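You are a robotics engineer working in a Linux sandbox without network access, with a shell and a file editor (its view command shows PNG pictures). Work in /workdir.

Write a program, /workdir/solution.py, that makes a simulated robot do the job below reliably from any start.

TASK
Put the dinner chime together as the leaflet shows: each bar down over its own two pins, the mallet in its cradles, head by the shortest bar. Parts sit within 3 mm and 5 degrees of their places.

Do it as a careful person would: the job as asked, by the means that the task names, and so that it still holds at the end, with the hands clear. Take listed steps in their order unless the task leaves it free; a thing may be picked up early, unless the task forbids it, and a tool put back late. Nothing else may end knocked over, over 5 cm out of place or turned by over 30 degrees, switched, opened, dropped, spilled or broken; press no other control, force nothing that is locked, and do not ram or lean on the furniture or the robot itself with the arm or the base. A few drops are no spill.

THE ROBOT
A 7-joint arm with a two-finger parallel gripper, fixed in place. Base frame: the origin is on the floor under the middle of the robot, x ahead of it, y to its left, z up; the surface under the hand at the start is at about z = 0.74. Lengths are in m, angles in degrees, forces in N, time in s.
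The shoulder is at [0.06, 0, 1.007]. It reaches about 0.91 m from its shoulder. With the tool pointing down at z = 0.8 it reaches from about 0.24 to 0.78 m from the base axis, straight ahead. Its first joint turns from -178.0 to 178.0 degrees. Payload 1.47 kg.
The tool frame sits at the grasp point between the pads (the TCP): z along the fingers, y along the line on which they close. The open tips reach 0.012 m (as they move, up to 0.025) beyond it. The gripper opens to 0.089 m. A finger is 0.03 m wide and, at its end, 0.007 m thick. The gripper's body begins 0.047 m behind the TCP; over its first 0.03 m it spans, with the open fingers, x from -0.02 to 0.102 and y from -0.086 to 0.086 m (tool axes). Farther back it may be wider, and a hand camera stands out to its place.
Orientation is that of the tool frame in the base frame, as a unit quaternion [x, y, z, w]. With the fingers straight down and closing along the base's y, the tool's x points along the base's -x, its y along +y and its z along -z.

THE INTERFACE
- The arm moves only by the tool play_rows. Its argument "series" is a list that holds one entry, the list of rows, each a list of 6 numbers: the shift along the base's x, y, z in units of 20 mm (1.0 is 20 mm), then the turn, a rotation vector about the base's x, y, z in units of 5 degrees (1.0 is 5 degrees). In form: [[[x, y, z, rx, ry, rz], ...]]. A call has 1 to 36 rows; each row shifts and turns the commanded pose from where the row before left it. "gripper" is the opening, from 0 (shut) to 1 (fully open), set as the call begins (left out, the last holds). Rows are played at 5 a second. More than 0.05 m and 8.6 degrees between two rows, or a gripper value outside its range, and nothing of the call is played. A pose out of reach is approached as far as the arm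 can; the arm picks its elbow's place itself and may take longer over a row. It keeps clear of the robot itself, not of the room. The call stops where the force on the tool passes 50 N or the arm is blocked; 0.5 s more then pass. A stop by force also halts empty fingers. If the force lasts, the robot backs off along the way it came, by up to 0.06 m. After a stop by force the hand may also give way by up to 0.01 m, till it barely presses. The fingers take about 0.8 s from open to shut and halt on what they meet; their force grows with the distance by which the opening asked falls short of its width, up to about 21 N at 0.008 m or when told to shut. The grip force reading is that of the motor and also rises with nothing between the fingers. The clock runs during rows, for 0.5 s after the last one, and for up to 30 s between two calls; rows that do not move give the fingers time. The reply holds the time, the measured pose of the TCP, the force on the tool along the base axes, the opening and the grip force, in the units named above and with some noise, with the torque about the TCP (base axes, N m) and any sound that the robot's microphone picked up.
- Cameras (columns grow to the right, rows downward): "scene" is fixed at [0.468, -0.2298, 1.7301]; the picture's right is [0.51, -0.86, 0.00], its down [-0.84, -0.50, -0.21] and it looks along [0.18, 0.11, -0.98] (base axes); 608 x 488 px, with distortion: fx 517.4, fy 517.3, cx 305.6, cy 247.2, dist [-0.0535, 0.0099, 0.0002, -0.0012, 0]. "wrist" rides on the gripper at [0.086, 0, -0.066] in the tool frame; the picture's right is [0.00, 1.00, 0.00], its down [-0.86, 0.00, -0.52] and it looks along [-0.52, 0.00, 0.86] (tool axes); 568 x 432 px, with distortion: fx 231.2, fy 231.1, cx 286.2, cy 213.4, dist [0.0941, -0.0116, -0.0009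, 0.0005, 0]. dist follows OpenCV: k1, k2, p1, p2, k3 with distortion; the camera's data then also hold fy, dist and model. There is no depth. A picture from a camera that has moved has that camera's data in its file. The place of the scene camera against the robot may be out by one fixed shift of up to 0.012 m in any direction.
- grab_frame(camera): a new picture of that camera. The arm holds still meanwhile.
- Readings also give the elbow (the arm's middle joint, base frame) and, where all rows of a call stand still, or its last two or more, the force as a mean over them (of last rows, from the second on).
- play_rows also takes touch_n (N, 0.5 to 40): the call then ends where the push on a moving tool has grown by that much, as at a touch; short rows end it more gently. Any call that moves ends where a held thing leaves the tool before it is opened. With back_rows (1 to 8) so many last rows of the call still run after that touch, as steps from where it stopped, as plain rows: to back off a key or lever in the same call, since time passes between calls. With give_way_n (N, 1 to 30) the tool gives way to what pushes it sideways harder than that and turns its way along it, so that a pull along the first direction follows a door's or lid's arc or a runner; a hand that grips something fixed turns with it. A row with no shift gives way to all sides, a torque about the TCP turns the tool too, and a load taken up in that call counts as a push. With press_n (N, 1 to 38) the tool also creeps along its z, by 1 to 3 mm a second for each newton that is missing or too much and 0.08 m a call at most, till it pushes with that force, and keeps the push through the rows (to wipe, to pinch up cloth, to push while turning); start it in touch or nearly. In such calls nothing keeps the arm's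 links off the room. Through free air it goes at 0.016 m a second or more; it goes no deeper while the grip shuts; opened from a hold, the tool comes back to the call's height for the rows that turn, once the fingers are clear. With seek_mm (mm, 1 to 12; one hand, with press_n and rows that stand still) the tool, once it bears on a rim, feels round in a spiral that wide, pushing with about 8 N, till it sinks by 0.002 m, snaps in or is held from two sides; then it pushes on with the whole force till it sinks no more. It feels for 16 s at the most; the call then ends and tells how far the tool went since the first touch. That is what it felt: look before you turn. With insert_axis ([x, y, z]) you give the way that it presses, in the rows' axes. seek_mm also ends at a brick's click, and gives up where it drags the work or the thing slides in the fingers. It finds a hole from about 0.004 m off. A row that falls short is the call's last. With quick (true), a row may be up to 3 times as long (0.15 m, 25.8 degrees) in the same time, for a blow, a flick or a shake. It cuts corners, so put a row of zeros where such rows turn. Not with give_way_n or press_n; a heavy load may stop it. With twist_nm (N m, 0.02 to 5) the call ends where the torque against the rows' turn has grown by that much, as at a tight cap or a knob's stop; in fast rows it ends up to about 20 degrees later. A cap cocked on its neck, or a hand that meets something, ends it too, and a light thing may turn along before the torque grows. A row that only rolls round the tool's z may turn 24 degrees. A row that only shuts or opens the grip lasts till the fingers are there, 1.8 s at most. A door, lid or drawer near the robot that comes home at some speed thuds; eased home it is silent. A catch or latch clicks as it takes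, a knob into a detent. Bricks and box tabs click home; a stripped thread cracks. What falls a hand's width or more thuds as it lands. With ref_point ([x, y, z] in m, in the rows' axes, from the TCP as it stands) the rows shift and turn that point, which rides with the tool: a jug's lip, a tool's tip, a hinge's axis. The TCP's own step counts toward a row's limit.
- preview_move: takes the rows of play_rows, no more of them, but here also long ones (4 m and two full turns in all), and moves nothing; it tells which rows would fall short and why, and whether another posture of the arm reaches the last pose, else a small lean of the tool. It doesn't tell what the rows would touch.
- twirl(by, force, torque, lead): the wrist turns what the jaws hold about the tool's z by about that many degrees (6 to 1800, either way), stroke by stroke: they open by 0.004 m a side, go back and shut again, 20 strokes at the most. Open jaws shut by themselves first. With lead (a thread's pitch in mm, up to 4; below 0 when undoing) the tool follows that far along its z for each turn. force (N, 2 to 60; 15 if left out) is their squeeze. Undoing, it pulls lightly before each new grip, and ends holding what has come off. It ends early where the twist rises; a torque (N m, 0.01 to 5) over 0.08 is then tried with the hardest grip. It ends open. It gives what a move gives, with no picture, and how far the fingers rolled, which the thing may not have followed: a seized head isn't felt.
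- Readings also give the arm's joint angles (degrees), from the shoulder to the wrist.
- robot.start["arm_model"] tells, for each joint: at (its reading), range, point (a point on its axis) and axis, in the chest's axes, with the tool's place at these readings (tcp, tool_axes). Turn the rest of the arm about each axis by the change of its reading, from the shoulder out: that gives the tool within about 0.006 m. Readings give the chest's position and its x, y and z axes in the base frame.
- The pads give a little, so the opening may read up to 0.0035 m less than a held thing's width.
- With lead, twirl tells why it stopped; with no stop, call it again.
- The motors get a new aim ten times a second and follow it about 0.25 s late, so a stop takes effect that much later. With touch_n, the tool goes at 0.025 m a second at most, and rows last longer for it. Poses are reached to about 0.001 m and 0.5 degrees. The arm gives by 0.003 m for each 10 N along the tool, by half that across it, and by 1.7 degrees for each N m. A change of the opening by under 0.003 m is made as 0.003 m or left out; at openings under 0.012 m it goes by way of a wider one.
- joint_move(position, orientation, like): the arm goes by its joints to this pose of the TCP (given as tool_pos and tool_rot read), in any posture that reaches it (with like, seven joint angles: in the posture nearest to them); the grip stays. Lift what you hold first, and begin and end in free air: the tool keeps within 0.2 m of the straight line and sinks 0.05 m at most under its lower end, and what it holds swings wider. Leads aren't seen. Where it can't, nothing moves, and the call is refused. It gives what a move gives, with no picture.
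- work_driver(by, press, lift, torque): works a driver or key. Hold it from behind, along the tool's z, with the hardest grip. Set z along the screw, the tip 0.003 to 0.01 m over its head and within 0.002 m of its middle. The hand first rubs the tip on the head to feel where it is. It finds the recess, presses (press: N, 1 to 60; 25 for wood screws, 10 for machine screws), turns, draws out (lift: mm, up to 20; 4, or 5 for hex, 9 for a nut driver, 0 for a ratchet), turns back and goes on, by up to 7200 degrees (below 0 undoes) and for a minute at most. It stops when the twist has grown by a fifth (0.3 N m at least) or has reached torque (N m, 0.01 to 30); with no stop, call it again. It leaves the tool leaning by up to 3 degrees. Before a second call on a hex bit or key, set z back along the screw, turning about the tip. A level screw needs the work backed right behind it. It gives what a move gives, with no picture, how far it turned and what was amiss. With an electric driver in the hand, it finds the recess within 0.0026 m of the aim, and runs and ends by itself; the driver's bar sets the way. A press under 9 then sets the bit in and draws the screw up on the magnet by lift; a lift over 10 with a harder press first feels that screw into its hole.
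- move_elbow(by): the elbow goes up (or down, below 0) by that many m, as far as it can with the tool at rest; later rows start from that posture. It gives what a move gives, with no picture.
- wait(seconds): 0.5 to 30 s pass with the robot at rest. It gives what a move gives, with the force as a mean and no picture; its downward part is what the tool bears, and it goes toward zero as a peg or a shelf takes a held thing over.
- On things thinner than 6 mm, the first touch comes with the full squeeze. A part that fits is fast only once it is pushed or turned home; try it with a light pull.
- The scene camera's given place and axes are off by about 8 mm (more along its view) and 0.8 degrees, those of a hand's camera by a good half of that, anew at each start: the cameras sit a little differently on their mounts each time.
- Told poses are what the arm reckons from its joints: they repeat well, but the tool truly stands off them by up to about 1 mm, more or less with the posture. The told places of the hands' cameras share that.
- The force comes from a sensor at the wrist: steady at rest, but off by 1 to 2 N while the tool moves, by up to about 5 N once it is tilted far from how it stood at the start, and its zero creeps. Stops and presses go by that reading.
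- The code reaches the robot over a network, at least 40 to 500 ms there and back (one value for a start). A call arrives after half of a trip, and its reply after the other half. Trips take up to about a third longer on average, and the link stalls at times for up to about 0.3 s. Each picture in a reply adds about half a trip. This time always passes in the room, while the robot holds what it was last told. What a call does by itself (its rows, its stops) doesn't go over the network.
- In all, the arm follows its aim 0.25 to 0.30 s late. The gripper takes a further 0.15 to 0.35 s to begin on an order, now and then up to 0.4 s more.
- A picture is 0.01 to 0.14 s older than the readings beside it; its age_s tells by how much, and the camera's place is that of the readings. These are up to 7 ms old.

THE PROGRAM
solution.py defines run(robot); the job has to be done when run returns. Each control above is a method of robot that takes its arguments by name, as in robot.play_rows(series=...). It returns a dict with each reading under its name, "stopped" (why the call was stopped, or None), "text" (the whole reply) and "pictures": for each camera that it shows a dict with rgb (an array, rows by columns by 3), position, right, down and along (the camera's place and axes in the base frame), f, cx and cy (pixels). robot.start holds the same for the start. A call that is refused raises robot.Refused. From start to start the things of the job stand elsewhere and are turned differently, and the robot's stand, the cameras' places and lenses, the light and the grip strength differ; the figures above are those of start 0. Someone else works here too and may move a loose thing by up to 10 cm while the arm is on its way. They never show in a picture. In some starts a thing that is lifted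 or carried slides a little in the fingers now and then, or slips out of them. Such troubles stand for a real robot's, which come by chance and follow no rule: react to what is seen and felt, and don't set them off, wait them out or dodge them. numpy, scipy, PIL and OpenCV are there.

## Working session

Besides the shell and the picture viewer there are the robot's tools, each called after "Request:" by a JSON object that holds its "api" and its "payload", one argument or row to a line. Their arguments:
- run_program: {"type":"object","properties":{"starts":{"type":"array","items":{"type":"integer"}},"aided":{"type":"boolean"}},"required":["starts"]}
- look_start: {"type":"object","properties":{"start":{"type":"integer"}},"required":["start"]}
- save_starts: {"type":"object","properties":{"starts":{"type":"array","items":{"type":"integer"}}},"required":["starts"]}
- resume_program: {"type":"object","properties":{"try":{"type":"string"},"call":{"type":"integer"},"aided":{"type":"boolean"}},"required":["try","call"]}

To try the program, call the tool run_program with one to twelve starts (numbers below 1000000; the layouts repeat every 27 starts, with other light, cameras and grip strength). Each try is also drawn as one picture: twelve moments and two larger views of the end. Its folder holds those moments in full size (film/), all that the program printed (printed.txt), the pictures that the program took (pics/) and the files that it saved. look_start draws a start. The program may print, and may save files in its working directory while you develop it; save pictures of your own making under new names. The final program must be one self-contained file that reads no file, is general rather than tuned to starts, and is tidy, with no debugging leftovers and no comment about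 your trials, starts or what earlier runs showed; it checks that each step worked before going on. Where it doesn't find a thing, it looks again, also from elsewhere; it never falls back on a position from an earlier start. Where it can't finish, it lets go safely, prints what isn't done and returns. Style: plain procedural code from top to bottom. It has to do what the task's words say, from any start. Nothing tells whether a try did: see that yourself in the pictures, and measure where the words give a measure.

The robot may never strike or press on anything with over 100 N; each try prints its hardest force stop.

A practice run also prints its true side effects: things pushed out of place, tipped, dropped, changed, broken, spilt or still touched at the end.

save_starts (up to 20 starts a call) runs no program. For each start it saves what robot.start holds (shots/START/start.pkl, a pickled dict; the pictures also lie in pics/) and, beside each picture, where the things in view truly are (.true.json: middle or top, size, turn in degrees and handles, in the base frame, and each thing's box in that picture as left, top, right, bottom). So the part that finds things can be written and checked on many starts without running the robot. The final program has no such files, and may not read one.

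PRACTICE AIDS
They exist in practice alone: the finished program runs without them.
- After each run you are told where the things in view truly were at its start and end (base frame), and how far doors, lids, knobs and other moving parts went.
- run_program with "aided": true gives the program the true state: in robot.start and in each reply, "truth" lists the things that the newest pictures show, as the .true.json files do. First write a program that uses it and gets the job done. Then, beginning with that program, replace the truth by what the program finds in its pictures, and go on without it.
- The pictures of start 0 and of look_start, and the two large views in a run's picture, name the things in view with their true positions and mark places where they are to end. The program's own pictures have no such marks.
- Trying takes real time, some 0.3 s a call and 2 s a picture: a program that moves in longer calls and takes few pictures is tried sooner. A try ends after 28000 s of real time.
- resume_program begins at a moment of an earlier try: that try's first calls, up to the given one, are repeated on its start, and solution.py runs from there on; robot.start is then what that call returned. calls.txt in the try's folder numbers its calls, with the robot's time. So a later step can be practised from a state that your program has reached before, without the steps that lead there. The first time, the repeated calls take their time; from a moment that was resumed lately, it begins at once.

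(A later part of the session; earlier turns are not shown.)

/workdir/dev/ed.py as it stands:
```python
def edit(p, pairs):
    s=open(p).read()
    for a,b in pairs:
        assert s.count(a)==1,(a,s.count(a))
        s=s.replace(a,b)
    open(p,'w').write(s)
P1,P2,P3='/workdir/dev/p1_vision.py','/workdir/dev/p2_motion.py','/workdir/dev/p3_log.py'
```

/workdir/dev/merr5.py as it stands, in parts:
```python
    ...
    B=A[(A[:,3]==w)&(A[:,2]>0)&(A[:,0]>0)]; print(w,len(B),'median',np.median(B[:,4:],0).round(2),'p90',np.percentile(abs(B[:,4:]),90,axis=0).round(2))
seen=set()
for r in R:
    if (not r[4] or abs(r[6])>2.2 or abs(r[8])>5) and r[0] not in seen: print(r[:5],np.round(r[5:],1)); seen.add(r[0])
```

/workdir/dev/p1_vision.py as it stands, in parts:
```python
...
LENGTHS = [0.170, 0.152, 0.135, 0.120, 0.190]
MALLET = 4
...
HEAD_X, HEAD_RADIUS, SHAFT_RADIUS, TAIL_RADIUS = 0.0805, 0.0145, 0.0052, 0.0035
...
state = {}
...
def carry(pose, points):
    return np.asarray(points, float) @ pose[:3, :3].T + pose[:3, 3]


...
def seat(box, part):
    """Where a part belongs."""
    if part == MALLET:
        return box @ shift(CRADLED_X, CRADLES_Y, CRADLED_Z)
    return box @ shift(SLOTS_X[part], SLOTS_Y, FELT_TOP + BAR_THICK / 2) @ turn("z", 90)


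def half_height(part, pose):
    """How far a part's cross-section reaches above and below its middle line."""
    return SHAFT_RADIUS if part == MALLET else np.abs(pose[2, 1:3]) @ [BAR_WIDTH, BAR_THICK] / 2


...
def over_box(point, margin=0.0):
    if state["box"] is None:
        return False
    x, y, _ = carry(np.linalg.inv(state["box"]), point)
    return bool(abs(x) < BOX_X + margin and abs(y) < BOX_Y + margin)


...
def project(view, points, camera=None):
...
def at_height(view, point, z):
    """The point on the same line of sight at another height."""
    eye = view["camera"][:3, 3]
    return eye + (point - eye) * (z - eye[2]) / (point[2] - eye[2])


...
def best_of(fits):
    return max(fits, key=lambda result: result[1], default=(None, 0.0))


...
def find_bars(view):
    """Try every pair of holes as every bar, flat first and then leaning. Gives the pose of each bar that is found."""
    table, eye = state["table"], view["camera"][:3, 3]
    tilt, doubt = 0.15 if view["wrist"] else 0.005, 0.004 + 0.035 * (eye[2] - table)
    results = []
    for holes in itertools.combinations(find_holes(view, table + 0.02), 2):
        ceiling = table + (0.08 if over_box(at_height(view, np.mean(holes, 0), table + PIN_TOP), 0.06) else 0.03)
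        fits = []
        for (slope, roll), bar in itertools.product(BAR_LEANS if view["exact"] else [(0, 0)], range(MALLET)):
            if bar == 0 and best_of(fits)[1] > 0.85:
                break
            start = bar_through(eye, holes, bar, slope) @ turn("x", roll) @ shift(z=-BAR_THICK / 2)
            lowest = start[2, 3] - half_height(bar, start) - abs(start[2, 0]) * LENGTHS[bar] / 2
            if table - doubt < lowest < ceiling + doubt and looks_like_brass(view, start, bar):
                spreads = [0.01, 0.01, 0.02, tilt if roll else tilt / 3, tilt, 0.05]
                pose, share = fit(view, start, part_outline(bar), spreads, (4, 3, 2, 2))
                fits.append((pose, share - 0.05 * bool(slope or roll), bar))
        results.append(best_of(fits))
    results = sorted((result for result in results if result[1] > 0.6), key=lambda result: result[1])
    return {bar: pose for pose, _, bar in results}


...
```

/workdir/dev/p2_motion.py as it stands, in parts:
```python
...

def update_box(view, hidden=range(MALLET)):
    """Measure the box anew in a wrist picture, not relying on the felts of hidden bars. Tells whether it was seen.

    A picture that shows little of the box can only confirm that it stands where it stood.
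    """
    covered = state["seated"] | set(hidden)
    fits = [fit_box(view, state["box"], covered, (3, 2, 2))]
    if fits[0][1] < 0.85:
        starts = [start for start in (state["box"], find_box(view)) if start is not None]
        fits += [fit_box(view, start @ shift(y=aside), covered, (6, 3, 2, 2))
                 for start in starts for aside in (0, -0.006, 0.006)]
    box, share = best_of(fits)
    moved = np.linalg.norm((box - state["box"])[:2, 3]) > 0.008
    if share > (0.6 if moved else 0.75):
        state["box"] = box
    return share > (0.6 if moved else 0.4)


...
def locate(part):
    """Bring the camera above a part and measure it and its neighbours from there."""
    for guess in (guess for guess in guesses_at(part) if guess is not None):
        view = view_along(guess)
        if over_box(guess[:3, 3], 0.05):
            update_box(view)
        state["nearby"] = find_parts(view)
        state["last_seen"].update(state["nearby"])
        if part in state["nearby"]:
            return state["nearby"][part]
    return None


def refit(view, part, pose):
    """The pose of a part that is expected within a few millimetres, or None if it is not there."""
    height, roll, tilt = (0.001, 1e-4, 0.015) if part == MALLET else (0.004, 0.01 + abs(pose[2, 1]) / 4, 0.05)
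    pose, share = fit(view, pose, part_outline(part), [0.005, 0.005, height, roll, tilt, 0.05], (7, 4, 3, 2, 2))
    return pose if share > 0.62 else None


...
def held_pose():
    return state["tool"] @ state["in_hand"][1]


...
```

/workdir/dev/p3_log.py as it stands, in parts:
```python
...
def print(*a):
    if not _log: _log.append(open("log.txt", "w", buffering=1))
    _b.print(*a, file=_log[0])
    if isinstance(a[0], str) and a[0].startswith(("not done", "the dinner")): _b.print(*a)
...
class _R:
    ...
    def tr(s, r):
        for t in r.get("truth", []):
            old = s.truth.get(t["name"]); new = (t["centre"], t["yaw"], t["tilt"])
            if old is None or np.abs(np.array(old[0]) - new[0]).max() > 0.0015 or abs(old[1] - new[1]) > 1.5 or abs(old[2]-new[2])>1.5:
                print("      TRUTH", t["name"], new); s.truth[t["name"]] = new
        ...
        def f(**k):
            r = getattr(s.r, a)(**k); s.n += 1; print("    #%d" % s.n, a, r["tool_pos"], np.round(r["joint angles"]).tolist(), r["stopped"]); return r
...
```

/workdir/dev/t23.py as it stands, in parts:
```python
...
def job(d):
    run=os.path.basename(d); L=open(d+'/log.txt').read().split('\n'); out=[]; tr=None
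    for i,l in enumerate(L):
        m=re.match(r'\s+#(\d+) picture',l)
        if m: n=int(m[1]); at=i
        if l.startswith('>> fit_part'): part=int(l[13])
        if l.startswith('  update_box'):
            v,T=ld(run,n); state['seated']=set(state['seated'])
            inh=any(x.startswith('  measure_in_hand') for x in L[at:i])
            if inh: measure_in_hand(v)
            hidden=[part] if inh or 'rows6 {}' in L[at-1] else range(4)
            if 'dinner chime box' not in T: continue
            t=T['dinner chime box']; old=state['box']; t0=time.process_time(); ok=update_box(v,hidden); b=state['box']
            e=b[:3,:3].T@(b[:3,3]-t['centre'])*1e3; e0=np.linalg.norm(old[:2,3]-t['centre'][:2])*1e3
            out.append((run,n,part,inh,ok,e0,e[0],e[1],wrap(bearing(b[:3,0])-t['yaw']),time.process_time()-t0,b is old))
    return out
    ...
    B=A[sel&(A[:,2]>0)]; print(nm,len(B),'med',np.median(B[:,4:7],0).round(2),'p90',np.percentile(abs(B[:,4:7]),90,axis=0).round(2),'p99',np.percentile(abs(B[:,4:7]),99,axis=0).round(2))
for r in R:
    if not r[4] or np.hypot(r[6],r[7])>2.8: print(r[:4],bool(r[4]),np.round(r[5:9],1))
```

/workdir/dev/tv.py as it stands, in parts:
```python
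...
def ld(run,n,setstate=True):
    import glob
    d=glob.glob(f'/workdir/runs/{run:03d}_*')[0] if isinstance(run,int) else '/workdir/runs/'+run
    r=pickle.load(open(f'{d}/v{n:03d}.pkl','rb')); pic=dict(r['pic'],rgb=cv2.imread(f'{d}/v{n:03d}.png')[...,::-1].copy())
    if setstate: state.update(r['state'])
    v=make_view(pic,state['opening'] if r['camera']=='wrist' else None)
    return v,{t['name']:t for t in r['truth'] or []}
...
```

```bash
cd /workdir; python3 - <<'E'
exec(open('/workdir/dev/ed.py').read())
edit(P2,[('''    A picture that shows little of the box can only confirm that it stands where it stood.
    """
    covered = state["seated"] | set(hidden)
''','''    A picture that shows little of the box can only confirm that it stands where it stood. A box that seems to have
    been moved has to have its bars on it.
    """
    view, covered = past_load(view), state["seated"] | set(hidden)
'''),
('''    moved = np.linalg.norm((box - state["box"])[:2, 3]) > 0.008
    if share > (0.6 if moved else 0.75):
        state["box"] = box
    return share > (0.6 if moved else 0.4)
''','''    if np.linalg.norm((box - state["box"])[:2, 3]) < 0.008:
        sure = share > 0.75
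    else:
        bars = state["seated"] - {MALLET}
        sure = share > 0.6 and (not bars or any(refit(view, bar, seat(box, bar)) is not None for bar in bars))
    if sure:
        state["box"] = box
    return sure or fits[0][1] > 0.4
'''),
('''def update_box(view, hidden''','''def past_load(view):
    """The view with a held mallet masked, as the side of its shaft looks like the box's rim."""
    clear = view["clear"].copy()
    if state["in_hand"] is not None and state["in_hand"][0] == MALLET:
        corners = [[x, y, 0] for x in (-LENGTHS[MALLET] / 2, 0, HEAD_X) for y in (-0.007, 0.007)]
        cv2.fillConvexPoly(clear, cv2.convexHull(project(view, carry(held_pose(), corners)).astype(np.int32)), 0)
    return dict(view, clear=clear)


def update_box(view, hidden'''),
('''        if over_box(guess[:3, 3], 0.05):
            update_box(view)''','''        if over_box(guess[:3, 3]):
            update_box(view)''')])
E
cat > dev/t24.py <<'E'
import glob,re,os,pickle,sys,numpy as np
TN=['longest chime bar','long chime bar','short chime bar','shortest chime bar','chime mallet']
tot=0
for d in [d for p in sys.argv[1:] for d in sorted(glob.glob('/workdir/runs/'+p+'*')) if os.path.exists(d+'/log.txt')]:
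    L=open(d+'/log.txt').read().split('\n'); tr={}; cam=None; n=0
    for l in L:
        m=re.match(r'\s+#(\d+) picture (\w+)',l)
        if m: n=int(m[1]); cam=m[2]
        m=re.match(r'\s+TRUTH (.*) \((\[.*\])',l)
        if m: tr[m[1]]=np.array(eval(m[2]))
        if l.startswith('  find_parts') and cam=='wrist':
            for k,p in re.findall(r'(\d):<(.*?)>',l):
                v=[float(x) for x in p.replace('|','').split()]; tot+=1
                if TN[int(k)] in tr and np.linalg.norm(tr[TN[int(k)]][:2]-v[:2])>0.02: print(os.path.basename(d),n,k,v,tr[TN[int(k)]])
print(tot)
E
python3 dev/t24.py 011 012 013 016
```

```text
011_start0 44 3 [0.6939, -0.3963, 0.7797, -176.4, -1.8, -3.6] [0.708 0.075 0.756]
011_start0 154 2 [0.6447, -0.3469, 0.7451, -179.4, -0.8, 1.6] [ 0.644 -0.315  0.744]
011_start0 173 2 [0.6167, -0.3294, 0.7462, -179.3, 0.0, 1.3] [ 0.644 -0.315  0.744]
011_start0 252 0 [0.6558, -0.1521, 0.7807, 177.8, -1.8, 52.7] [ 0.66  -0.109  0.795]
011_start0 313 3 [0.6996, 0.0822, 0.7592, 157.8, 0.0, 0.0] [ 0.657 -0.248  0.795]
011_start0 313 1 [0.6746, 0.0169, 0.7561, -21.7, -0.0, 0.0] [ 0.66  -0.141  0.798]
011_start0 313 0 [0.6853, -0.4713, 0.7489, 3.9, -0.1, -0.0] [ 0.66  -0.109  0.795]
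011_start0 313 2 [0.6814, -0.4011, 0.7476, 3.8, -0.0, -0.0] [ 0.658 -0.201  0.795]
011_start0 494 2 [0.6532, -0.2629, 0.7705, -1.4, -0.1, -1.9] [ 0.658 -0.201  0.795]
011_start0 502 2 [0.6537, -0.2631, 0.7695, -2.4, 1.6, -4.8] [ 0.658 -0.201  0.795]
011_start0 568 2 [0.6532, -0.2631, 0.7699, -1.8, 0.5, -3.2] [ 0.658 -0.201  0.795]
011_start0 576 2 [0.6532, -0.2633, 0.7696, -1.7, 0.3, -4.2] [ 0.658 -0.201  0.795]
011_start0 580 2 [0.6539, -0.2634, 0.769, -2.8, 2.1, -5.6] [ 0.658 -0.201  0.795]
011_start11 7 3 [0.7069, 0.1339, 0.7487, 160.5, -0.0, 0.0] [0.689 0.104 0.756]
011_start11 55 3 [0.7069, 0.1339, 0.7487, 160.5, -0.0, 0.0] [0.689 0.104 0.756]
011_start11 55 0 [0.7304, -0.4328, 0.7671, -168.4, -0.0, -0.0] [ 0.67  -0.236  0.795]
011_start11 124 3 [0.7069, 0.1339, 0.7487, 160.5, -0.0, 0.0] [ 0.688 -0.101  0.795]
011_start11 124 1 [0.6701, 0.0492, 0.7858, -20.7, -0.0, -0.0] [ 0.676 -0.191  0.795]
011_start11 124 0 [0.7304, -0.4328, 0.7671, -168.4, -0.0, -0.0] [ 0.67  -0.236  0.795]
011_start11 124 2 [0.7152, -0.364, 0.7707, 11.6, 0.1, -0.0] [ 0.682 -0.145  0.795]
011_start11 146 1 [0.6792, -0.1277, 0.7732, 171.4, 0.3, -0.7] [ 0.676 -0.191  0.795]
011_start19 6 0 [0.6123, -0.0325, 0.7391, -168.7, -5.5, -9.6] [ 0.684 -0.541  0.756]
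011_start19 76 2 [0.6008, 0.0262, 0.7333, 5.8, -0.9, 1.1] [ 0.669 -0.475  0.756]
011_start19 198 3 [0.6256, 0.0276, 0.7251, 4.4, -0.0, -0.0] [ 0.602 -0.338  0.795]
011_start19 198 1 [0.6297, -0.0489, 0.7337, -175.0, 0.0, 0.0] [ 0.593 -0.246  0.795]
011_start19 198 0 [0.6914, -0.5542, 0.7632, 11.6, -0.1, -0.0] [ 0.588 -0.201  0.794]
011_start19 198 2 [0.6769, -0.4846, 0.7638, -168.3, 0.0, 0.0] [ 0.597 -0.292  0.795]
011_start19 219 0 [0.6094, -0.2278, 0.7696, -174.5, 1.5, -18.2] [ 0.588 -0.201  0.794]
011_start24 7 3 [0.4951, 0.1112, 0.7197, 15.6, 0.0, 0.0] [0.484 0.09  0.756]
011_start24 11 1 [0.6362, -0.3542, 0.7355, 0.2, -0.5, -0.8] [0.502 0.022 0.756]
011_start24 36 1 [0.644, -0.3546, 0.7359, -179.6, -1.1, -0.0] [0.502 0.022 0.756]
011_start24 73 2 [0.48, 0.0988, 0.7326, 16.6, 3.5, 3.5] [ 0.636 -0.368  0.756]
011_start24 93 3 [0.5641, -0.048, 0.7943, 9.1, 6.2, -11.4] [0.484 0.09  0.756]
011_start25 32 0 [0.6538, -0.4743, 0.7396, -9.3, -0.1, 0.0] [ 0.616 -0.116  0.795]
011_start25 54 2 [0.6303, -0.0427, 0.7736, -170.1, 1.3, 1.6] [ 0.658 -0.399  0.756]
011_start25 193 0 [0.6538, -0.4743, 0.7396, -9.3, -0.1, 0.0] [ 0.616 -0.116  0.795]
011_start25 193 3 [0.6613, 0.125, 0.7547, 0.2, 0.0, -0.0] [ 0.633 -0.253  0.795]
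011_start25 193 1 [0.6589, 0.0536, 0.7603, 0.1, 0.0, 0.0] [ 0.622 -0.161  0.795]
011_start25 193 2 [0.6661, -0.4039, 0.7396, 170.8, 0.1, -0.0] [ 0.627 -0.207  0.795]
011_start26 7 3 [0.5973, -0.3813, 0.7731, -143.3, -1.4, 35.1] [0.65  0.095 0.756]
011_start26 7 4 [0.5294, -0.5448, 0.7239, -51.8, -2.6, 0.0] [ 0.54  -0.514  0.763]
011_start26 32 0 [0.6241, -0.4596, 0.7626, 38.0, 0.0, 0.0] [ 0.576 -0.109  0.795]
011_start26 32 4 [0.5294, -0.5448, 0.7239, -51.8, -2.6, 0.0] [ 0.54  -0.514  0.763]
011_start27 7 1 [0.6841, -0.3987, 0.7366, 3.3, 0.8, 3.9] [0.683 0.009 0.756]
011_start27 7 2 [0.692, -0.4257, 0.7573, -176.4, 0.0, -0.0] [ 0.692 -0.404  0.756]
011_start27 115 2 [0.6756, -0.3228, 0.7447, 164.9, -0.3, 4.5] [ 0.692 -0.403  0.782]
011_start27 127 2 [0.7063, -0.3299, 0.7468, 164.7, -2.8, 0.0] [ 0.692 -0.403  0.782]
011_start27 407 2 [0.6824, -0.073, 0.7656, 13.1, 2.6, 0.1] [ 0.69  -0.404  0.756]
011_start27 409 2 [0.6826, -0.0732, 0.7633, 13.2, 3.0, -0.2] [ 0.69  -0.404  0.756]
011_start27 414 2 [0.6879, -0.0728, 0.767, -166.7, -3.0, -0.4] [ 0.69  -0.404  0.756]
011_start27 418 0 [0.6518, -0.1649, 0.7774, 180.0, 3.6, 3.1] [ 0.673 -0.216  0.798]
011_start27 439 2 [0.692, -0.4257, 0.7573, -176.4, 0.0, -0.0] [ 0.69  -0.404  0.756]
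011_start27 439 3 [0.7162, 0.0616, 0.7502, -21.6, -0.0, 0.0] [ 0.656 -0.248  0.794]
011_start27 439 1 [0.6881, -0.0049, 0.756, -21.5, 0.0, -0.0] [ 0.658 -0.155  0.795]
011_start27 486 2 [0.6532, -0.2582, 0.7768, -1.0, 0.3, -13.3] [ 0.69  -0.404  0.756]
011_start27 742 1 [0.6415, -0.2049, 0.7557, 179.3, 0.0, -2.9] [ 0.658 -0.155  0.795]
011_start29 6 1 [0.6558, -0.0173, 0.7603, -9.3, 0.0, -0.0] [ 0.654 -0.045  0.756]
011_start29 6 3 [0.6681, 0.0602, 0.7599, -9.1, 0.0, -0.0] [0.666 0.024 0.756]
011_start33 6 4 [0.3674, -0.5797, 0.7508, 98.4, -0.5, 0.0] [ 0.358 -0.553  0.75 ]
011_start33 131 4 [0.3972, -0.4175, 0.7611, -129.5, 7.8, 0.0] [ 0.358 -0.553  0.75 ]
011_start35 6 2 [0.5926, -0.3793, 0.7401, 179.3, -0.0, -0.0] [ 0.58  -0.356  0.756]
011_start35 6 3 [0.7099, 0.08, 0.741, 143.5, -0.0, 0.0] [0.695 0.095 0.756]
011_start35 6 4 [0.4705, -0.432, 0.7424, -92.4, 0.3, 0.0] [ 0.46  -0.406  0.763]
011_start35 81 4 [0.4927, -0.4207, 0.7719, -120.7, 8.3, -0.1] [ 0.46  -0.406  0.763]
011_start37 7 3 [0.6342, 0.1135, 0.7507, 30.7, -0.0, -0.0] [0.613 0.103 0.756]
011_start37 102 0 [0.6204, -0.4451, 0.7539, 22.8, -0.0, 0.0] [ 0.613 -0.114  0.795]
011_start37 102 2 [0.5942, -0.381, 0.7512, -157.4, 0.0, 0.0] [ 0.577 -0.421  0.756]
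011_start37 102 3 [0.6342, 0.1135, 0.7507, 30.7, -0.0, -0.0] [0.613 0.103 0.756]
011_start37 102 4 [0.5098, -0.4837, 0.74, -67.2, 0.2, 0.0] [ 0.481 -0.51   0.763]
012_start0 189 3 [0.6996, 0.0822, 0.7592, 157.8, 0.0, 0.0] [ 0.657 -0.248  0.794]
012_start0 189 1 [0.6746, 0.0169, 0.7561, -21.7, -0.0, 0.0] [ 0.658 -0.155  0.795]
012_start0 189 0 [0.6853, -0.4713, 0.7489, 3.9, -0.1, -0.0] [ 0.659 -0.11   0.794]
012_start0 189 2 [0.6814, -0.4011, 0.7476, 3.8, -0.0, -0.0] [ 0.656 -0.202  0.795]
012_start1 59 3 [0.6432, -0.4242, 0.7797, 171.5, -2.3, -3.1] [0.673 0.08  0.756]
012_start1 275 1 [0.6774, 0.0168, 0.7442, -5.2, -0.0, -0.0] [ 0.623 -0.173  0.795]
012_start1 275 3 [0.6858, 0.0898, 0.739, -5.4, -0.0, -0.0] [ 0.619 -0.264  0.795]
012_start1 275 2 [0.6547, -0.4006, 0.7513, -10.2, 0.1, -0.0] [ 0.621 -0.218  0.795]
012_start1 275 0 [0.6411, -0.4702, 0.7532, 169.6, -0.1, -0.0] [ 0.625 -0.126  0.795]
012_start10 77 0 [0.6196, -0.4443, 0.7645, 24.3, -0.1, 0.0] [ 0.612 -0.114  0.795]
012_start10 143 2 [0.5905, -0.3275, 0.7438, 8.5, 1.3, -7.7] [ 0.574 -0.402  0.781]
012_start10 155 2 [0.59, -0.3272, 0.7465, -171.1, 0.4, -0.9] [ 0.574 -0.402  0.781]
012_start10 258 1 [0.6215, -0.1967, 0.7752, 177.6, -2.8, -1.1] [ 0.61  -0.16   0.795]
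012_start12 6 0 [0.6711, -0.6336, 0.7507, -167.9, 0.1, -0.0] [ 0.673 -0.609  0.756]
012_start12 6 2 [0.6581, -0.5657, 0.743, 12.0, -0.1, -0.0] [ 0.659 -0.54   0.756]
012_start12 6 4 [0.398, -0.6287, 0.7499, 67.6, -2.9, 0.0] [ 0.404 -0.603  0.75 ]
012_start12 32 4 [0.5163, -0.5301, 0.751, 178.6, -3.0, 0.1] [ 0.404 -0.603  0.75 ]
012_start12 62 2 [0.4866, -0.0844, 0.7312, 177.5, -2.4, -3.3] [ 0.662 -0.544  0.756]
012_start12 112 2 [0.6129, -0.4801, 0.7433, -4.0, 0.9, -9.6] [ 0.662 -0.544  0.781]
012_start12 116 2 [0.6128, -0.4793, 0.7456, 176.2, 0.4, -0.4] [ 0.662 -0.544  0.781]
012_start12 232 2 [0.5492, -0.2372, 0.775, -177.1, -3.4, -64.3] [ 0.55  -0.31   0.795]
012_start2 6 1 [0.6706, -0.0327, 0.7334, 171.3, 0.0, 0.0] [ 0.654 -0.045  0.756]
012_start2 6 3 [0.6838, 0.037, 0.7318, 170.0, -0.0, 0.0] [0.666 0.024 0.756]
012_start2 355 4 [0.7018, -0.2983, 0.7733, -171.7, -20.4, -1.0] [ 0.624 -0.23   0.801]
012_start2 384 4 [0.7023, -0.299, 0.7746, -172.1, -19.7, -0.8] [ 0.624 -0.23   0.801]
012_start23 246 2 [0.715, -0.4188, 0.7658, -146.9, 0.0, -0.0] [ 0.67  -0.234  0.795]
012_start23 246 0 [0.7535, -0.4778, 0.7654, -146.7, 0.0, -0.0] [ 0.673 -0.14   0.795]
012_start23 246 3 [0.6902, 0.0304, 0.7485, 178.8, 0.0, -0.0] [ 0.669 -0.28   0.795]
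012_start23 246 1 [0.6881, -0.0407, 0.7515, 178.8, 0.0, 0.0] [ 0.684 -0.085  0.751]
012_start23 323 1 [0.658, -0.3306, 0.7363, -179.2, 2.2, 7.6] [ 0.684 -0.085  0.751]
012_start23 323 4 [0.6346, -0.2988, 0.7915, 174.8, -4.7, 0.0] [ 0.558 -0.21   0.8  ]
012_start23 328 1 [0.6702, -0.2253, 0.7845, -177.5, -4.1, -5.9] [ 0.684 -0.085  0.751]
012_start23 342 4 [0.521, -0.2182, 0.8002, -62.7, -0.1, -0.0] [ 0.558 -0.21   0.8  ]
012_start23 350 2 [0.6634, -0.3062, 0.7663, 179.3, 0.3, -6.2] [ 0.67  -0.234  0.795]
012_start23 365 4 [0.5197, -0.2187, 0.8001, -61.7, -0.0, -0.0] [ 0.558 -0.21   0.8  ]
012_start23 373 2 [0.6634, -0.3062, 0.7665, 179.4, 0.6, -6.1] [ 0.67  -0.234  0.795]
012_start23 373 1 [0.6648, -0.254, 0.766, 178.7, -0.2, -0.9] [ 0.684 -0.085  0.751]
012_start23 380 1 [0.6743, -0.2428, 0.774, 176.9, -5.6, 2.9] [ 0.684 -0.085  0.751]
012_start23 380 2 [0.6719, -0.2974, 0.7689, 178.7, -0.1, -1.0] [ 0.67  -0.234  0.795]
012_start23 398 1 [0.665, -0.2544, 0.7656, 178.4, -0.8, -0.7] [ 0.684 -0.085  0.751]
012_start23 398 4 [0.6348, -0.2996, 0.7908, 174.2, -5.4, 0.1] [ 0.558 -0.21   0.8  ]
012_start23 415 4 [0.5224, -0.2193, 0.7966, -65.1, -4.8, -0.1] [ 0.558 -0.21   0.8  ]
012_start23 423 4 [0.6348, -0.2994, 0.7908, 174.1, -5.5, 0.1] [ 0.558 -0.21   0.8  ]
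012_start23 426 0 [0.6779, -0.1875, 0.7462, 179.4, -0.8, -1.6] [ 0.673 -0.14   0.795]
012_start23 438 4 [0.5245, -0.216, 0.7914, -64.7, -5.1, -0.1] [ 0.558 -0.21   0.8  ]
012_start23 446 1 [0.6649, -0.2539, 0.7662, 178.7, -0.3, -1.3] [ 0.684 -0.085  0.751]
012_start23 453 2 [0.672, -0.2976, 0.7692, 178.5, -0.6, -1.3] [ 0.67  -0.234  0.795]
012_start23 461 4 [0.5217, -0.2177, 0.7998, -63.1, -0.0, -0.0] [ 0.558 -0.21   0.8  ]
012_start23 469 1 [0.6581, -0.3304, 0.7367, -178.7, 2.9, 7.4] [ 0.684 -0.085  0.751]
012_start23 469 4 [0.6346, -0.2985, 0.7919, 175.3, -4.2, 0.0] [ 0.558 -0.21   0.8  ]
012_start23 476 2 [0.6718, -0.2977, 0.7686, 178.7, -0.2, -0.8] [ 0.67  -0.234  0.795]
012_start23 497 0 [0.6798, -0.1856, 0.7437, 0.2, 1.5, 3.0] [ 0.673 -0.14   0.795]
012_start23 509 4 [0.5223, -0.2186, 0.7964, -64.9, -4.0, -0.1] [ 0.558 -0.21   0.8  ]
012_start23 517 1 [0.6649, -0.2542, 0.7659, 178.7, -0.4, -0.5] [ 0.684 -0.085  0.751]
012_start23 522 0 [0.679, -0.186, 0.7438, 179.6, -1.0, -2.8] [ 0.673 -0.14   0.795]
012_start23 534 4 [0.5213, -0.2182, 0.8003, -63.0, -0.1, -0.0] [ 0.558 -0.21   0.8  ]
012_start23 557 4 [0.5208, -0.2182, 0.8002, -62.6, -0.1, -0.0] [ 0.558 -0.21   0.8  ]
012_start23 565 1 [0.6649, -0.2541, 0.7658, -1.3, 0.3, 1.1] [ 0.684 -0.085  0.751]
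012_start23 582 4 [0.521, -0.2181, 0.8001, -62.7, -0.0, -0.0] [ 0.558 -0.21   0.8  ]
012_start23 590 2 [0.6637, -0.3064, 0.766, -1.1, 0.1, 5.8] [ 0.67  -0.234  0.795]
012_start23 605 4 [0.5197, -0.222, 0.8023, -65.2, -3.3, -0.1] [ 0.558 -0.21   0.8  ]
012_start27 7 1 [0.6844, -0.3992, 0.736, 3.2, 0.8, 3.5] [0.683 0.009 0.756]
012_start27 7 2 [0.6919, -0.4257, 0.7573, -176.4, 0.0, -0.0] [ 0.692 -0.404  0.756]
012_start27 42 2 [0.7074, 0.0853, 0.7356, 157.8, 4.2, -0.9] [ 0.692 -0.404  0.756]
012_start27 181 2 [0.6919, -0.4257, 0.7573, -176.4, 0.0, -0.0] [ 0.657 -0.202  0.795]
012_start27 181 3 [0.7162, 0.0616, 0.7502, -21.6, -0.0, 0.0] [ 0.657 -0.247  0.795]
012_start27 181 1 [0.6881, -0.0049, 0.756, -21.5, 0.0, -0.0] [ 0.665 -0.141  0.798]
012_start27 239 2 [0.6532, -0.2625, 0.7714, 176.9, -2.4, 5.8] [ 0.657 -0.202  0.795]
012_start5 7 2 [0.7037, -0.4097, 0.729, 7.7, -0.1, 0.0] [ 0.69  -0.393  0.756]
012_start5 56 0 [0.7106, -0.4776, 0.7379, 8.7, -0.0, 0.0] [ 0.566 -0.197  0.795]
012_start5 56 2 [0.7037, -0.4097, 0.729, 7.7, -0.1, 0.0] [ 0.69  -0.393  0.756]
012_start5 60 2 [0.6825, 0.0974, 0.7415, 152.8, 6.7, -2.0] [ 0.69  -0.393  0.756]
012_start6 6 1 [0.5225, -0.1409, 0.7372, -9.2, 0.0, 0.0] [ 0.499 -0.143  0.756]
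012_start6 6 0 [0.6466, -0.6041, 0.7478, -17.6, 0.0, -0.0] [ 0.624 -0.598  0.756]
012_start6 6 3 [0.5362, -0.0675, 0.7265, -9.2, 0.0, 0.0] [ 0.51  -0.073  0.756]
012_start6 6 2 [0.6691, -0.5372, 0.7444, 162.3, -0.0, -0.0] [ 0.645 -0.531  0.756]
012_start6 6 4 [0.3775, -0.5575, 0.7391, 97.2, -3.0, 0.1] [ 0.358 -0.553  0.75 ]
012_start6 142 4 [0.3921, -0.4165, 0.7684, -127.9, 13.5, 0.1] [ 0.358 -0.553  0.75 ]
012_start6 151 0 [0.5468, -0.3835, 0.7554, 0.2, -0.1, -4.7] [ 0.551 -0.252  0.795]
012_start6 180 3 [0.5385, -0.1614, 0.7418, -172.8, -5.7, -1.7] [ 0.537 -0.194  0.744]
012_start6 226 1 [0.5609, -0.339, 0.7852, -178.6, -4.6, -0.8] [ 0.551 -0.298  0.795]
012_start9 7 3 [0.6166, 0.0886, 0.7612, -10.6, -0.0, -0.0] [0.605 0.07  0.756]
012_start9 7 1 [0.6035, 0.0192, 0.7611, -10.7, -0.1, 0.0] [0.593 0.001 0.756]
012_start9 32 3 [0.6166, 0.0886, 0.7612, -10.6, -0.0, -0.0] [0.605 0.07  0.756]
012_start9 32 0 [0.5477, -0.4752, 0.7549, 5.2, -0.0, -0.0] [ 0.681 -0.169  0.795]
012_start9 32 1 [0.6035, 0.0192, 0.7611, -10.7, -0.1, 0.0] [0.593 0.001 0.756]
013_start10 35 0 [0.6194, -0.4442, 0.7649, 24.3, -0.1, 0.0] [ 0.612 -0.114  0.795]
013_start13 36 2 [0.5584, 0.0244, 0.7351, -159.5, 0.6, -2.2] [ 0.677 -0.408  0.756]
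013_start22 6 3 [0.6839, 0.0222, 0.749, 161.7, -0.0, 0.0] [ 0.686 -0.016  0.756]
013_start22 6 1 [0.6569, -0.0578, 0.7809, -18.3, -0.0, -0.0] [ 0.663 -0.082  0.756]
013_start22 6 2 [0.7455, -0.4499, 0.7583, 171.9, -0.0, -0.0] [ 0.747 -0.476  0.756]
013_start22 6 0 [0.7353, -0.52, 0.7582, -7.9, -0.0, -0.0] [ 0.737 -0.545  0.756]
013_start22 6 4 [0.4304, -0.4952, 0.7512, -68.4, -2.9, -0.0] [ 0.435 -0.519  0.75 ]
013_start22 116 3 [0.6839, 0.0222, 0.749, 161.7, -0.0, 0.0] [ 0.697 -0.333  0.795]
013_start22 116 1 [0.6569, -0.0578, 0.7809, -18.3, -0.0, -0.0] [ 0.69  -0.241  0.795]
013_start22 116 2 [0.7455, -0.4499, 0.7583, 171.9, -0.0, -0.0] [ 0.693 -0.287  0.795]
013_start22 116 0 [0.7353, -0.52, 0.7582, -7.9, -0.0, -0.0] [ 0.686 -0.195  0.795]
013_start22 116 4 [0.4304, -0.4952, 0.7512, -68.4, -2.9, -0.0] [ 0.435 -0.519  0.75 ]
013_start28 7 0 [0.6445, -0.4848, 0.7417, -10.4, 0.0, 0.0] [ 0.632 -0.468  0.756]
013_start28 120 1 [0.6813, 0.0054, 0.7324, 174.3, 0.1, -0.0] [ 0.623 -0.172  0.795]
013_start28 120 0 [0.6445, -0.4848, 0.7417, -10.4, 0.0, 0.0] [ 0.626 -0.126  0.795]
013_start28 120 2 [0.6577, -0.4145, 0.7401, 169.5, -0.1, -0.0] [ 0.621 -0.218  0.795]
013_start32 6 3 [0.6983, 0.1063, 0.7364, -24.5, -0.0, 0.0] [0.682 0.09  0.756]
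013_start32 6 1 [0.6676, 0.041, 0.7384, 155.5, 0.0, -0.0] [0.652 0.026 0.756]
013_start32 10 1 [0.6859, -0.3857, 0.7397, -173.4, 4.7, -2.2] [0.652 0.026 0.756]
013_start32 112 0 [0.7158, -0.4553, 0.7403, 8.0, -0.0, -0.0] [ 0.566 -0.197  0.795]
013_start32 112 3 [0.6983, 0.1063, 0.7364, -24.5, -0.0, 0.0] [ 0.428 -0.19   0.795]
013_start32 112 1 [0.6676, 0.041, 0.7384, 155.5, 0.0, -0.0] [ 0.519 -0.195  0.795]
013_start34 102 3 [0.6839, 0.122, 0.7464, -163.8, 0.1, 0.0] [ 0.682 -0.199  0.795]
013_start34 102 1 [0.7017, 0.0479, 0.757, 16.9, -0.1, 0.0] [ 0.675 -0.107  0.795]
013_start34 102 0 [0.7545, -0.3999, 0.7649, -162.3, 0.1, 0.0] [ 0.672 -0.06   0.795]
013_start34 102 2 [0.7331, -0.3321, 0.765, -162.3, -0.0, -0.0] [ 0.678 -0.153  0.795]
013_start35 6 2 [0.5926, -0.3793, 0.74, 179.3, -0.0, -0.0] [ 0.58  -0.356  0.756]
013_start35 6 3 [0.7099, 0.08, 0.741, 143.5, -0.0, 0.0] [0.695 0.095 0.756]
013_start35 6 4 [0.4766, -0.4483, 0.7194, -93.2, -2.4, -0.1] [ 0.46  -0.406  0.763]
013_start36 6 3 [0.6041, 0.0993, 0.7617, -12.1, -0.0, -0.0] [0.605 0.07  0.756]
013_start36 6 1 [0.5905, 0.0268, 0.7619, 169.5, 0.0, 0.0] [0.593 0.001 0.756]
013_start36 6 0 [0.5371, -0.4703, 0.7513, -174.1, 0.0, 0.0] [ 0.54  -0.491  0.756]
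013_start36 6 2 [0.5291, -0.3999, 0.7568, 5.7, 0.0, 0.0] [ 0.533 -0.422  0.756]
013_start36 6 4 [0.4164, -0.4671, 0.7532, -84.6, -2.9, -0.0] [ 0.42  -0.488  0.763]
013_start36 31 3 [0.6041, 0.0993, 0.7617, -12.1, -0.0, -0.0] [0.605 0.07  0.756]
013_start36 31 1 [0.5905, 0.0268, 0.7619, 169.5, 0.0, 0.0] [0.593 0.001 0.756]
013_start36 31 0 [0.5371, -0.4703, 0.7513, -174.1, 0.0, 0.0] [ 0.681 -0.169  0.795]
013_start36 31 2 [0.5291, -0.3999, 0.7568, 5.7, 0.0, 0.0] [ 0.533 -0.422  0.756]
013_start36 31 4 [0.4164, -0.4671, 0.7532, -84.6, -2.9, -0.0] [ 0.42  -0.488  0.763]
013_start38 10 3 [0.7078, -0.3868, 0.7805, 11.4, -0.4, -1.7] [0.689 0.104 0.756]
013_start38 35 0 [0.718, -0.4519, 0.7516, 11.9, 0.0, 0.0] [ 0.671 -0.237  0.795]
013_start38 37 2 [0.6904, 0.1148, 0.7334, -20.8, -2.2, 2.9] [ 0.704 -0.377  0.756]
013_start38 109 3 [0.6872, 0.1144, 0.7433, 159.9, -0.0, -0.0] [ 0.688 -0.1    0.795]
013_start38 109 1 [0.6543, 0.0296, 0.7693, -20.6, -0.0, -0.0] [ 0.676 -0.191  0.795]
013_start38 109 0 [0.718, -0.4519, 0.7516, 11.9, 0.0, 0.0] [ 0.671 -0.237  0.795]
013_start38 109 2 [0.7032, -0.3826, 0.754, 12.0, 0.0, 0.0] [ 0.682 -0.146  0.795]
013_start39 33 2 [0.4858, -0.0864, 0.7345, -3.1, -1.4, 1.6] [ 0.659 -0.54   0.756]
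013_start39 111 0 [0.6865, -0.6014, 0.7575, 11.4, -0.0, -0.0] [ 0.55  -0.403  0.795]
013_start39 111 2 [0.6722, -0.5318, 0.7585, 11.4, 0.0, 0.0] [ 0.55  -0.311  0.795]
013_start9 7 3 [0.6166, 0.0886, 0.7612, -10.6, -0.0, -0.0] [0.605 0.07  0.756]
013_start9 7 1 [0.6035, 0.0192, 0.7611, -10.7, -0.1, 0.0] [0.593 0.001 0.756]
013_start9 32 3 [0.6166, 0.0886, 0.7612, -10.6, -0.0, -0.0] [0.605 0.07  0.756]
013_start9 32 0 [0.5477, -0.4752, 0.7549, 5.2, -0.0, -0.0] [ 0.681 -0.169  0.795]
013_start9 32 1 [0.6035, 0.0192, 0.7611, -10.7, -0.1, 0.0] [0.593 0.001 0.756]
016_start100 7 3 [0.5933, -0.0223, 0.7656, 4.2, -1.6, -8.6] [0.604 0.018 0.756]
016_start100 7 3 [0.62, 0.0328, 0.7338, 4.9, -0.0, -0.0] [0.604 0.018 0.756]
016_start100 78 4 [0.5279, -0.5204, 0.773, -162.5, 16.2, -0.5] [ 0.396 -0.491  0.75 ]
016_start100 95 4 [0.5332, -0.5161, 0.7504, -160.7, -3.0, 0.0] [ 0.396 -0.491  0.75 ]
016_start101 31 0 [0.6373, -0.4432, 0.7531, 16.3, -0.0, 0.0] [ 0.565 -0.245  0.795]
016_start102 7 3 [0.614, 0.0435, 0.7459, -144.3, -0.0, 0.0] [0.596 0.031 0.756]
016_start102 105 3 [0.614, 0.0435, 0.7459, -144.3, -0.0, 0.0] [ 0.613 -0.286  0.795]
016_start102 105 0 [0.7411, -0.462, 0.7653, 28.8, -0.1, -0.0] [ 0.624 -0.148  0.794]
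016_start102 105 2 [0.7075, -0.4004, 0.7663, 28.7, -0.1, -0.0] [ 0.617 -0.24   0.795]
016_start102 105 1 [0.6514, -0.0187, 0.7625, 35.3, 0.0, 0.0] [ 0.62  -0.193  0.794]
016_start103 6 0 [0.7658, -0.548, 0.7492, -7.7, -0.1, -0.0] [ 0.737 -0.545  0.756]
016_start103 6 1 [0.6859, -0.0771, 0.7424, 162.1, 0.0, -0.0] [ 0.663 -0.082  0.756]
016_start103 6 3 [0.7103, -0.0081, 0.7361, 161.7, 0.0, 0.0] [ 0.686 -0.016  0.756]
016_start103 6 2 [0.777, -0.4787, 0.7433, -7.7, -0.0, -0.0] [ 0.747 -0.476  0.756]
016_start103 6 4 [0.4584, -0.5251, 0.7439, -67.8, -2.9, -0.0] [ 0.435 -0.519  0.75 ]
016_start103 102 0 [0.7658, -0.548, 0.7492, -7.7, -0.1, -0.0] [ 0.687 -0.194  0.795]
016_start103 102 1 [0.6859, -0.0771, 0.7424, 162.1, 0.0, -0.0] [ 0.69  -0.241  0.795]
016_start103 102 3 [0.7103, -0.0081, 0.7361, 161.7, 0.0, 0.0] [ 0.697 -0.333  0.795]
016_start103 102 2 [0.777, -0.4787, 0.7433, -7.7, -0.0, -0.0] [ 0.693 -0.287  0.795]
016_start103 102 4 [0.4584, -0.5251, 0.7439, -67.8, -2.9, -0.0] [ 0.435 -0.519  0.75 ]
016_start104 7 3 [0.6863, 0.0507, 0.7409, -0.8, 0.0, -0.0] [0.687 0.03  0.756]
016_start104 303 3 [0.6863, 0.0507, 0.7409, -0.8, 0.0, -0.0] [ 0.669 -0.281  0.795]
016_start104 303 1 [0.6849, -0.0214, 0.7422, -0.9, -0.0, -0.0] [ 0.662 -0.203  0.798]
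016_start104 303 0 [0.749, -0.4692, 0.7754, 33.8, -0.1, -0.0] [ 0.673 -0.143  0.794]
016_start104 303 2 [0.7107, -0.4106, 0.7748, 33.4, -0.1, -0.0] [ 0.67  -0.235  0.794]
016_start104 332 2 [0.6638, -0.2022, 0.8185, -1.2, 4.4, 47.5] [ 0.67  -0.235  0.794]
016_start104 337 3 [0.6663, -0.2239, 0.8187, -1.2, 0.5, 2.8] [ 0.669 -0.281  0.795]
016_start104 343 4 [0.5663, -0.2321, 0.7859, -78.9, 22.1, 0.9] [ 0.559 -0.209  0.8  ]
016_start104 345 4 [0.5244, -0.2151, 0.7998, -65.3, 0.0, 0.0] [ 0.559 -0.209  0.8  ]
016_start104 449 2 [0.6665, -0.2894, 0.7736, -179.4, 6.8, 1.5] [ 0.67  -0.235  0.794]
016_start105 31 0 [0.6503, -0.4261, 0.7528, -0.1, -0.1, -0.0] [ 0.523 -0.172  0.795]
016_start105 117 2 [0.5639, -0.4807, 0.7689, 174.1, 1.9, 51.1] [ 0.614 -0.16   0.795]
016_start106 7 3 [0.6782, 0.1176, 0.738, 0.3, -0.1, -0.0] [0.654 0.116 0.756]
016_start106 7 1 [0.6766, 0.0447, 0.744, -179.7, 0.1, -0.0] [0.654 0.046 0.756]
016_start106 7 0 [0.6675, -0.4794, 0.7502, -9.3, -0.1, -0.0] [ 0.646 -0.469  0.756]
016_start106 7 2 [0.6791, -0.409, 0.7497, -9.3, 0.0, -0.0] [ 0.658 -0.399  0.756]
016_start106 35 3 [0.6782, 0.1176, 0.738, 0.3, -0.1, -0.0] [0.654 0.116 0.756]
016_start106 35 1 [0.6766, 0.0447, 0.744, -179.7, 0.1, -0.0] [0.654 0.046 0.756]
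016_start106 35 0 [0.6675, -0.4794, 0.7502, -9.3, -0.1, -0.0] [ 0.558 -0.099  0.795]
016_start106 35 2 [0.6791, -0.409, 0.7497, -9.3, 0.0, -0.0] [ 0.658 -0.399  0.756]
016_start106 37 2 [0.6474, 0.1241, 0.7357, 0.2, -2.3, 1.0] [ 0.658 -0.399  0.756]
016_start106 111 3 [0.6782, 0.1176, 0.738, 0.3, -0.1, -0.0] [ 0.575 -0.237  0.795]
016_start106 111 1 [0.6766, 0.0447, 0.744, -179.7, 0.1, -0.0] [ 0.564 -0.144  0.795]
016_start106 111 0 [0.6675, -0.4794, 0.7502, -9.3, -0.1, -0.0] [ 0.558 -0.099  0.795]
016_start106 111 2 [0.6791, -0.409, 0.7497, -9.3, 0.0, -0.0] [ 0.568 -0.191  0.795]
016_start107 7 4 [0.5565, -0.5329, 0.7192, -51.2, -2.5, -0.0] [ 0.54  -0.514  0.763]
016_start107 32 0 [0.6489, -0.443, 0.7599, -141.9, -0.0, -0.0] [ 0.633 -0.102  0.795]
016_start107 32 4 [0.5565, -0.5329, 0.7192, -51.2, -2.5, -0.0] [ 0.54  -0.514  0.763]
016_start108 6 0 [0.6896, -0.3708, 0.7619, 172.2, -10.2, -15.7] [ 0.697 -0.474  0.756]
016_start108 118 3 [0.7168, 0.0829, 0.7509, 158.4, 0.0, 0.0] [ 0.657 -0.248  0.795]
016_start108 118 0 [0.7027, -0.4723, 0.7445, 3.8, -0.1, -0.0] [ 0.659 -0.109  0.795]
016_start108 118 1 [0.6908, 0.017, 0.752, 158.5, 0.0, 0.0] [ 0.659 -0.156  0.794]
016_start108 118 2 [0.6982, -0.4015, 0.7449, 3.9, -0.0, -0.0] [ 0.657 -0.202  0.795]
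016_start109 7 1 [0.6925, 0.0185, 0.7733, -5.2, -0.0, -0.0] [0.667 0.01  0.756]
016_start109 7 3 [0.7006, 0.0903, 0.7708, 175.3, 0.0, 0.0] [0.673 0.08  0.756]
016_start109 7 2 [0.6699, -0.3927, 0.7654, 169.2, 0.0, -0.0] [ 0.645 -0.4    0.756]
016_start109 7 0 [0.6551, -0.4625, 0.7687, -10.8, 0.0, -0.0] [ 0.632 -0.468  0.756]
016_start109 7 4 [0.3942, -0.369, 0.7548, 72.6, -2.9, 0.0] [ 0.373 -0.378  0.75 ]
016_start109 120 1 [0.6925, 0.0185, 0.7733, -5.2, -0.0, -0.0] [ 0.623 -0.172  0.795]
016_start109 120 3 [0.7006, 0.0903, 0.7708, 175.3, 0.0, 0.0] [ 0.619 -0.265  0.795]
016_start109 120 2 [0.6699, -0.3927, 0.7654, 169.2, 0.0, -0.0] [ 0.621 -0.218  0.794]
016_start109 120 0 [0.6551, -0.4625, 0.7687, -10.8, 0.0, -0.0] [ 0.625 -0.127  0.795]
016_start109 120 4 [0.3942, -0.369, 0.7548, 72.6, -2.9, 0.0] [ 0.373 -0.378  0.75 ]
016_start110 7 0 [0.6748, -0.5142, 0.7734, 171.6, -0.0, 0.0] [ 0.683 -0.494  0.756]
016_start110 7 2 [0.6853, -0.444, 0.775, -8.4, 0.0, 0.0] [ 0.693 -0.425  0.756]
016_start110 7 4 [0.5586, -0.4802, 0.7821, -98.6, -3.0, -0.1] [ 0.568 -0.462  0.763]
016_start111 57 1 [0.6485, -0.0321, 0.7323, 9.4, 0.0, -0.0] [ 0.579 -0.205  0.795]
016_start111 57 0 [0.6302, -0.5373, 0.7509, 157.4, 0.1, 0.0] [ 0.571 -0.159  0.795]
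2162
```

```bash
cd /workdir; cat > dev/t25.py <<'E'
# replay find_bars on the wrist pictures of locate(); count right, false and missed-sought bars
exec(open(sys.argv[1] if False else '/workdir/dev/tv.py').read()); exec(open('/workdir/dev/p2_motion.py').read())
import glob,re,os
from multiprocessing import Pool
def job(a):
    run,n,part,tr=a; v,T=ld(run,n); f=find_bars(v)
    return run,n,part,{k:np.linalg.norm(p[:3,3]-(T[TN[k]]['centre'] if TN[k] in T else tr.get(TN[k],[9,9,9])))*1e3 for k,p in f.items()}
J=[]
for d in [d for p in sys.argv[2:] for d in sorted(glob.glob('/workdir/runs/'+p+'*')) if os.path.exists(d+'/log.txt')]:
    L=open(d+'/log.txt').read().split('\n'); tr={}; part=None; n=0; c=0
    for i,l in enumerate(L):
        m=re.match(r'\s+#(\d+) picture (\w+)',l)
        if m: n=int(m[1]); cam=m[2]
        m=re.match(r'\s+TRUTH (.*) \((\[.*\])',l)
        if m: tr[m[1]]=np.array(eval(m[2]))
        if l.startswith('>> fit_part'): part=int(l[13])
        if l.startswith('>> pick') and part<4 and c<9: J.append((os.path.basename(d),n,part,dict(tr))); c+=1
R=Pool(2).map(job,J); pickle.dump(R,open(sys.argv[1],'wb'))
print(len(R),'right',sum(e<10 for r in R for e in r[3].values()),'false',sum(e>=10 for r in R for e in r[3].values()),'sought missed',sum(r[3].get(r[2],99)>=10 for r in R))
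print([(r[0],r[1],k,int(e)) for r in R for k,e in r[3].items() if e>=10][:14]); print([(r[:3]) for r in R if r[2] not in r[3]][:10])
E
sed -i "s/sys.argv\[1\] if False else //" dev/t25.py
time python3 dev/t25.py /tmp/old.pkl 012 013
```

```text
155 right 254 false 16 sought missed 5
[('012_start1', 59, 3, 505), ('012_start10', 143, 2, 84), ('012_start10', 155, 2, 83), ('012_start12', 62, 2, 492), ('012_start12', 112, 2, 88), ('012_start12', 116, 2, 88), ('012_start13', 31, 2, 19), ('012_start27', 42, 2, 489), ('012_start5', 60, 2, 490), ('012_start5', 178, 3, 12), ('012_start6', 151, 0, 138), ('013_start13', 36, 2, 448), ('013_start32', 10, 1, 413), ('013_start38', 10, 3, 491)]
[]
real	2m43.955s
user	5m1.623s
sys	0m3.011s
```

```bash
cd /workdir; python3 - <<'E'
exec(open('/workdir/dev/ed.py').read())
edit(P1,[('''    """Try every pair of holes as every bar, flat first and then leaning. Gives the pose of each bar that is found."""
''','''    """Try every pair of holes as every bar, flat first and then leaning. Gives the pose of each bar that is found.

    A bar looks much like a longer one farther away, so of the fits on one line of sight only the best counts.
    """
'''),
('''                fits.append((pose, share - 0.05 * bool(slope or roll), bar))
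        results.append(best_of(fits))
    results = sorted((result for result in results if result[1] > 0.6), key=lambda result: result[1])
    return {bar: pose for pose, _, bar in results}
''','''                if pose[2, 3] - half_height(bar, pose) > table - (0.004 if view["exact"] else doubt):
                    fits.append((pose, share - 0.05 * bool(slope or roll), bar))
        results += [result for result in [best_of(fits)] if result[1] > 0.6]
    found = {bar: seat(state["box"], bar) for bar in state["seated"] - {MALLET}}
    for pose, _, bar in sorted(results, key=lambda result: -result[1]):
        gaps = [np.linalg.norm(at_height(view, pose[:3, 3], other[2, 3]) - other[:3, 3]) for other in found.values()]
        if min(gaps, default=1) > 0.010:
            found.setdefault(bar, pose)
    return found
''')])
E
time python3 dev/t25.py /tmp/new.pkl 012 013
```

```text
155 right 442 false 9 sought missed 5
[('012_start1', 59, 3, 505), ('012_start10', 143, 2, 84), ('012_start10', 155, 2, 83), ('012_start12', 112, 2, 88), ('012_start12', 116, 2, 88), ('012_start5', 60, 2, 490), ('012_start5', 178, 3, 12), ('013_start32', 10, 3, 490), ('013_start38', 10, 3, 491)]
[]
real	2m36.785s
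user	4m51.214s
sys	0m2.888s
```

```bash
cd /workdir; python3 - <<'E'
s=open('/workdir/dev/t23.py').read()
s=s.replace("            if 'dinner chime box' not in T: continue\n","            if 'dinner chime box' not in T: continue\n            nx=next((x for x in L[i+1:i+2] if x.startswith('  find_parts')),None)\n            if nx and not over_box(state['last_seen'].get(part,np.eye(4))[:3,3]): continue\n")
s=s.replace("for r in R:\n    if not r[4] or np.hypot(r[6],r[7])>2.8: print(","seen=set()\nfor r in R:\n    if (not r[4] or np.hypot(r[6],r[7])>2.8) and (r[0],r[2],r[4]) not in seen and not seen.add((r[0],r[2],r[4])): print(")
open('/workdir/dev/t23.py','w').write(s)
E
python3 dev/t23.py 009 011 012 013 016 | head -30
```

```text
2078 time 0.035 kept 92.0 moved 4
bar in hand 976 med [ 0.03 -0.15 -0.05] p90 [0.85 0.88 0.62] p99 [1.59 2.35 0.83]
mallet in hand 228 med [ 0.12 -0.19 -0.05] p90 [0.98 0.81 0.58] p99 [1.67 2.38 0.96]
empty 861 med [-0.06 -0.09 -0.09] p90 [0.93 0.84 0.6 ] p99 [1.71 1.78 0.77]
('009_start4', 96, 3, True) True [ 2.6 -1.7 -2.9 -0.3]
('009_start4', 129, 4, False) True [ 2.5 -0.3 -2.8 -0.3]
('011_start0', 266, 3, True) False [ 4.8  4.8 -0.2 -0.4]
('011_start0', 396, 4, True) False [ 5.2  0.6  5.2 -0.4]
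('011_start26', 179, 3, True) True [ 0.3 -0.4 -3.3 -0.2]
('012_start2', 73, 1, False) True [ 0.9  3.9 -1.3 -0.7]
('012_start2', 402, 2, True) True [ 2.5 -1.4 -2.7 -0.7]
('012_start23', 104, 1, False) True [ 1.   3.3 -1.3 -0.2]
('012_start5', 129, 2, False) True [ 1.4 -2.1 -2.1 -0.3]
('012_start6', 226, 4, False) True [0.5 0.3 3.4 0.1]
('016_start105', 132, 4, True) True [13.2  0.4 13.2 -0.6]
('016_start105', 135, 4, True) False [ 91.5 -91.5  -0.2  -0.5]
```

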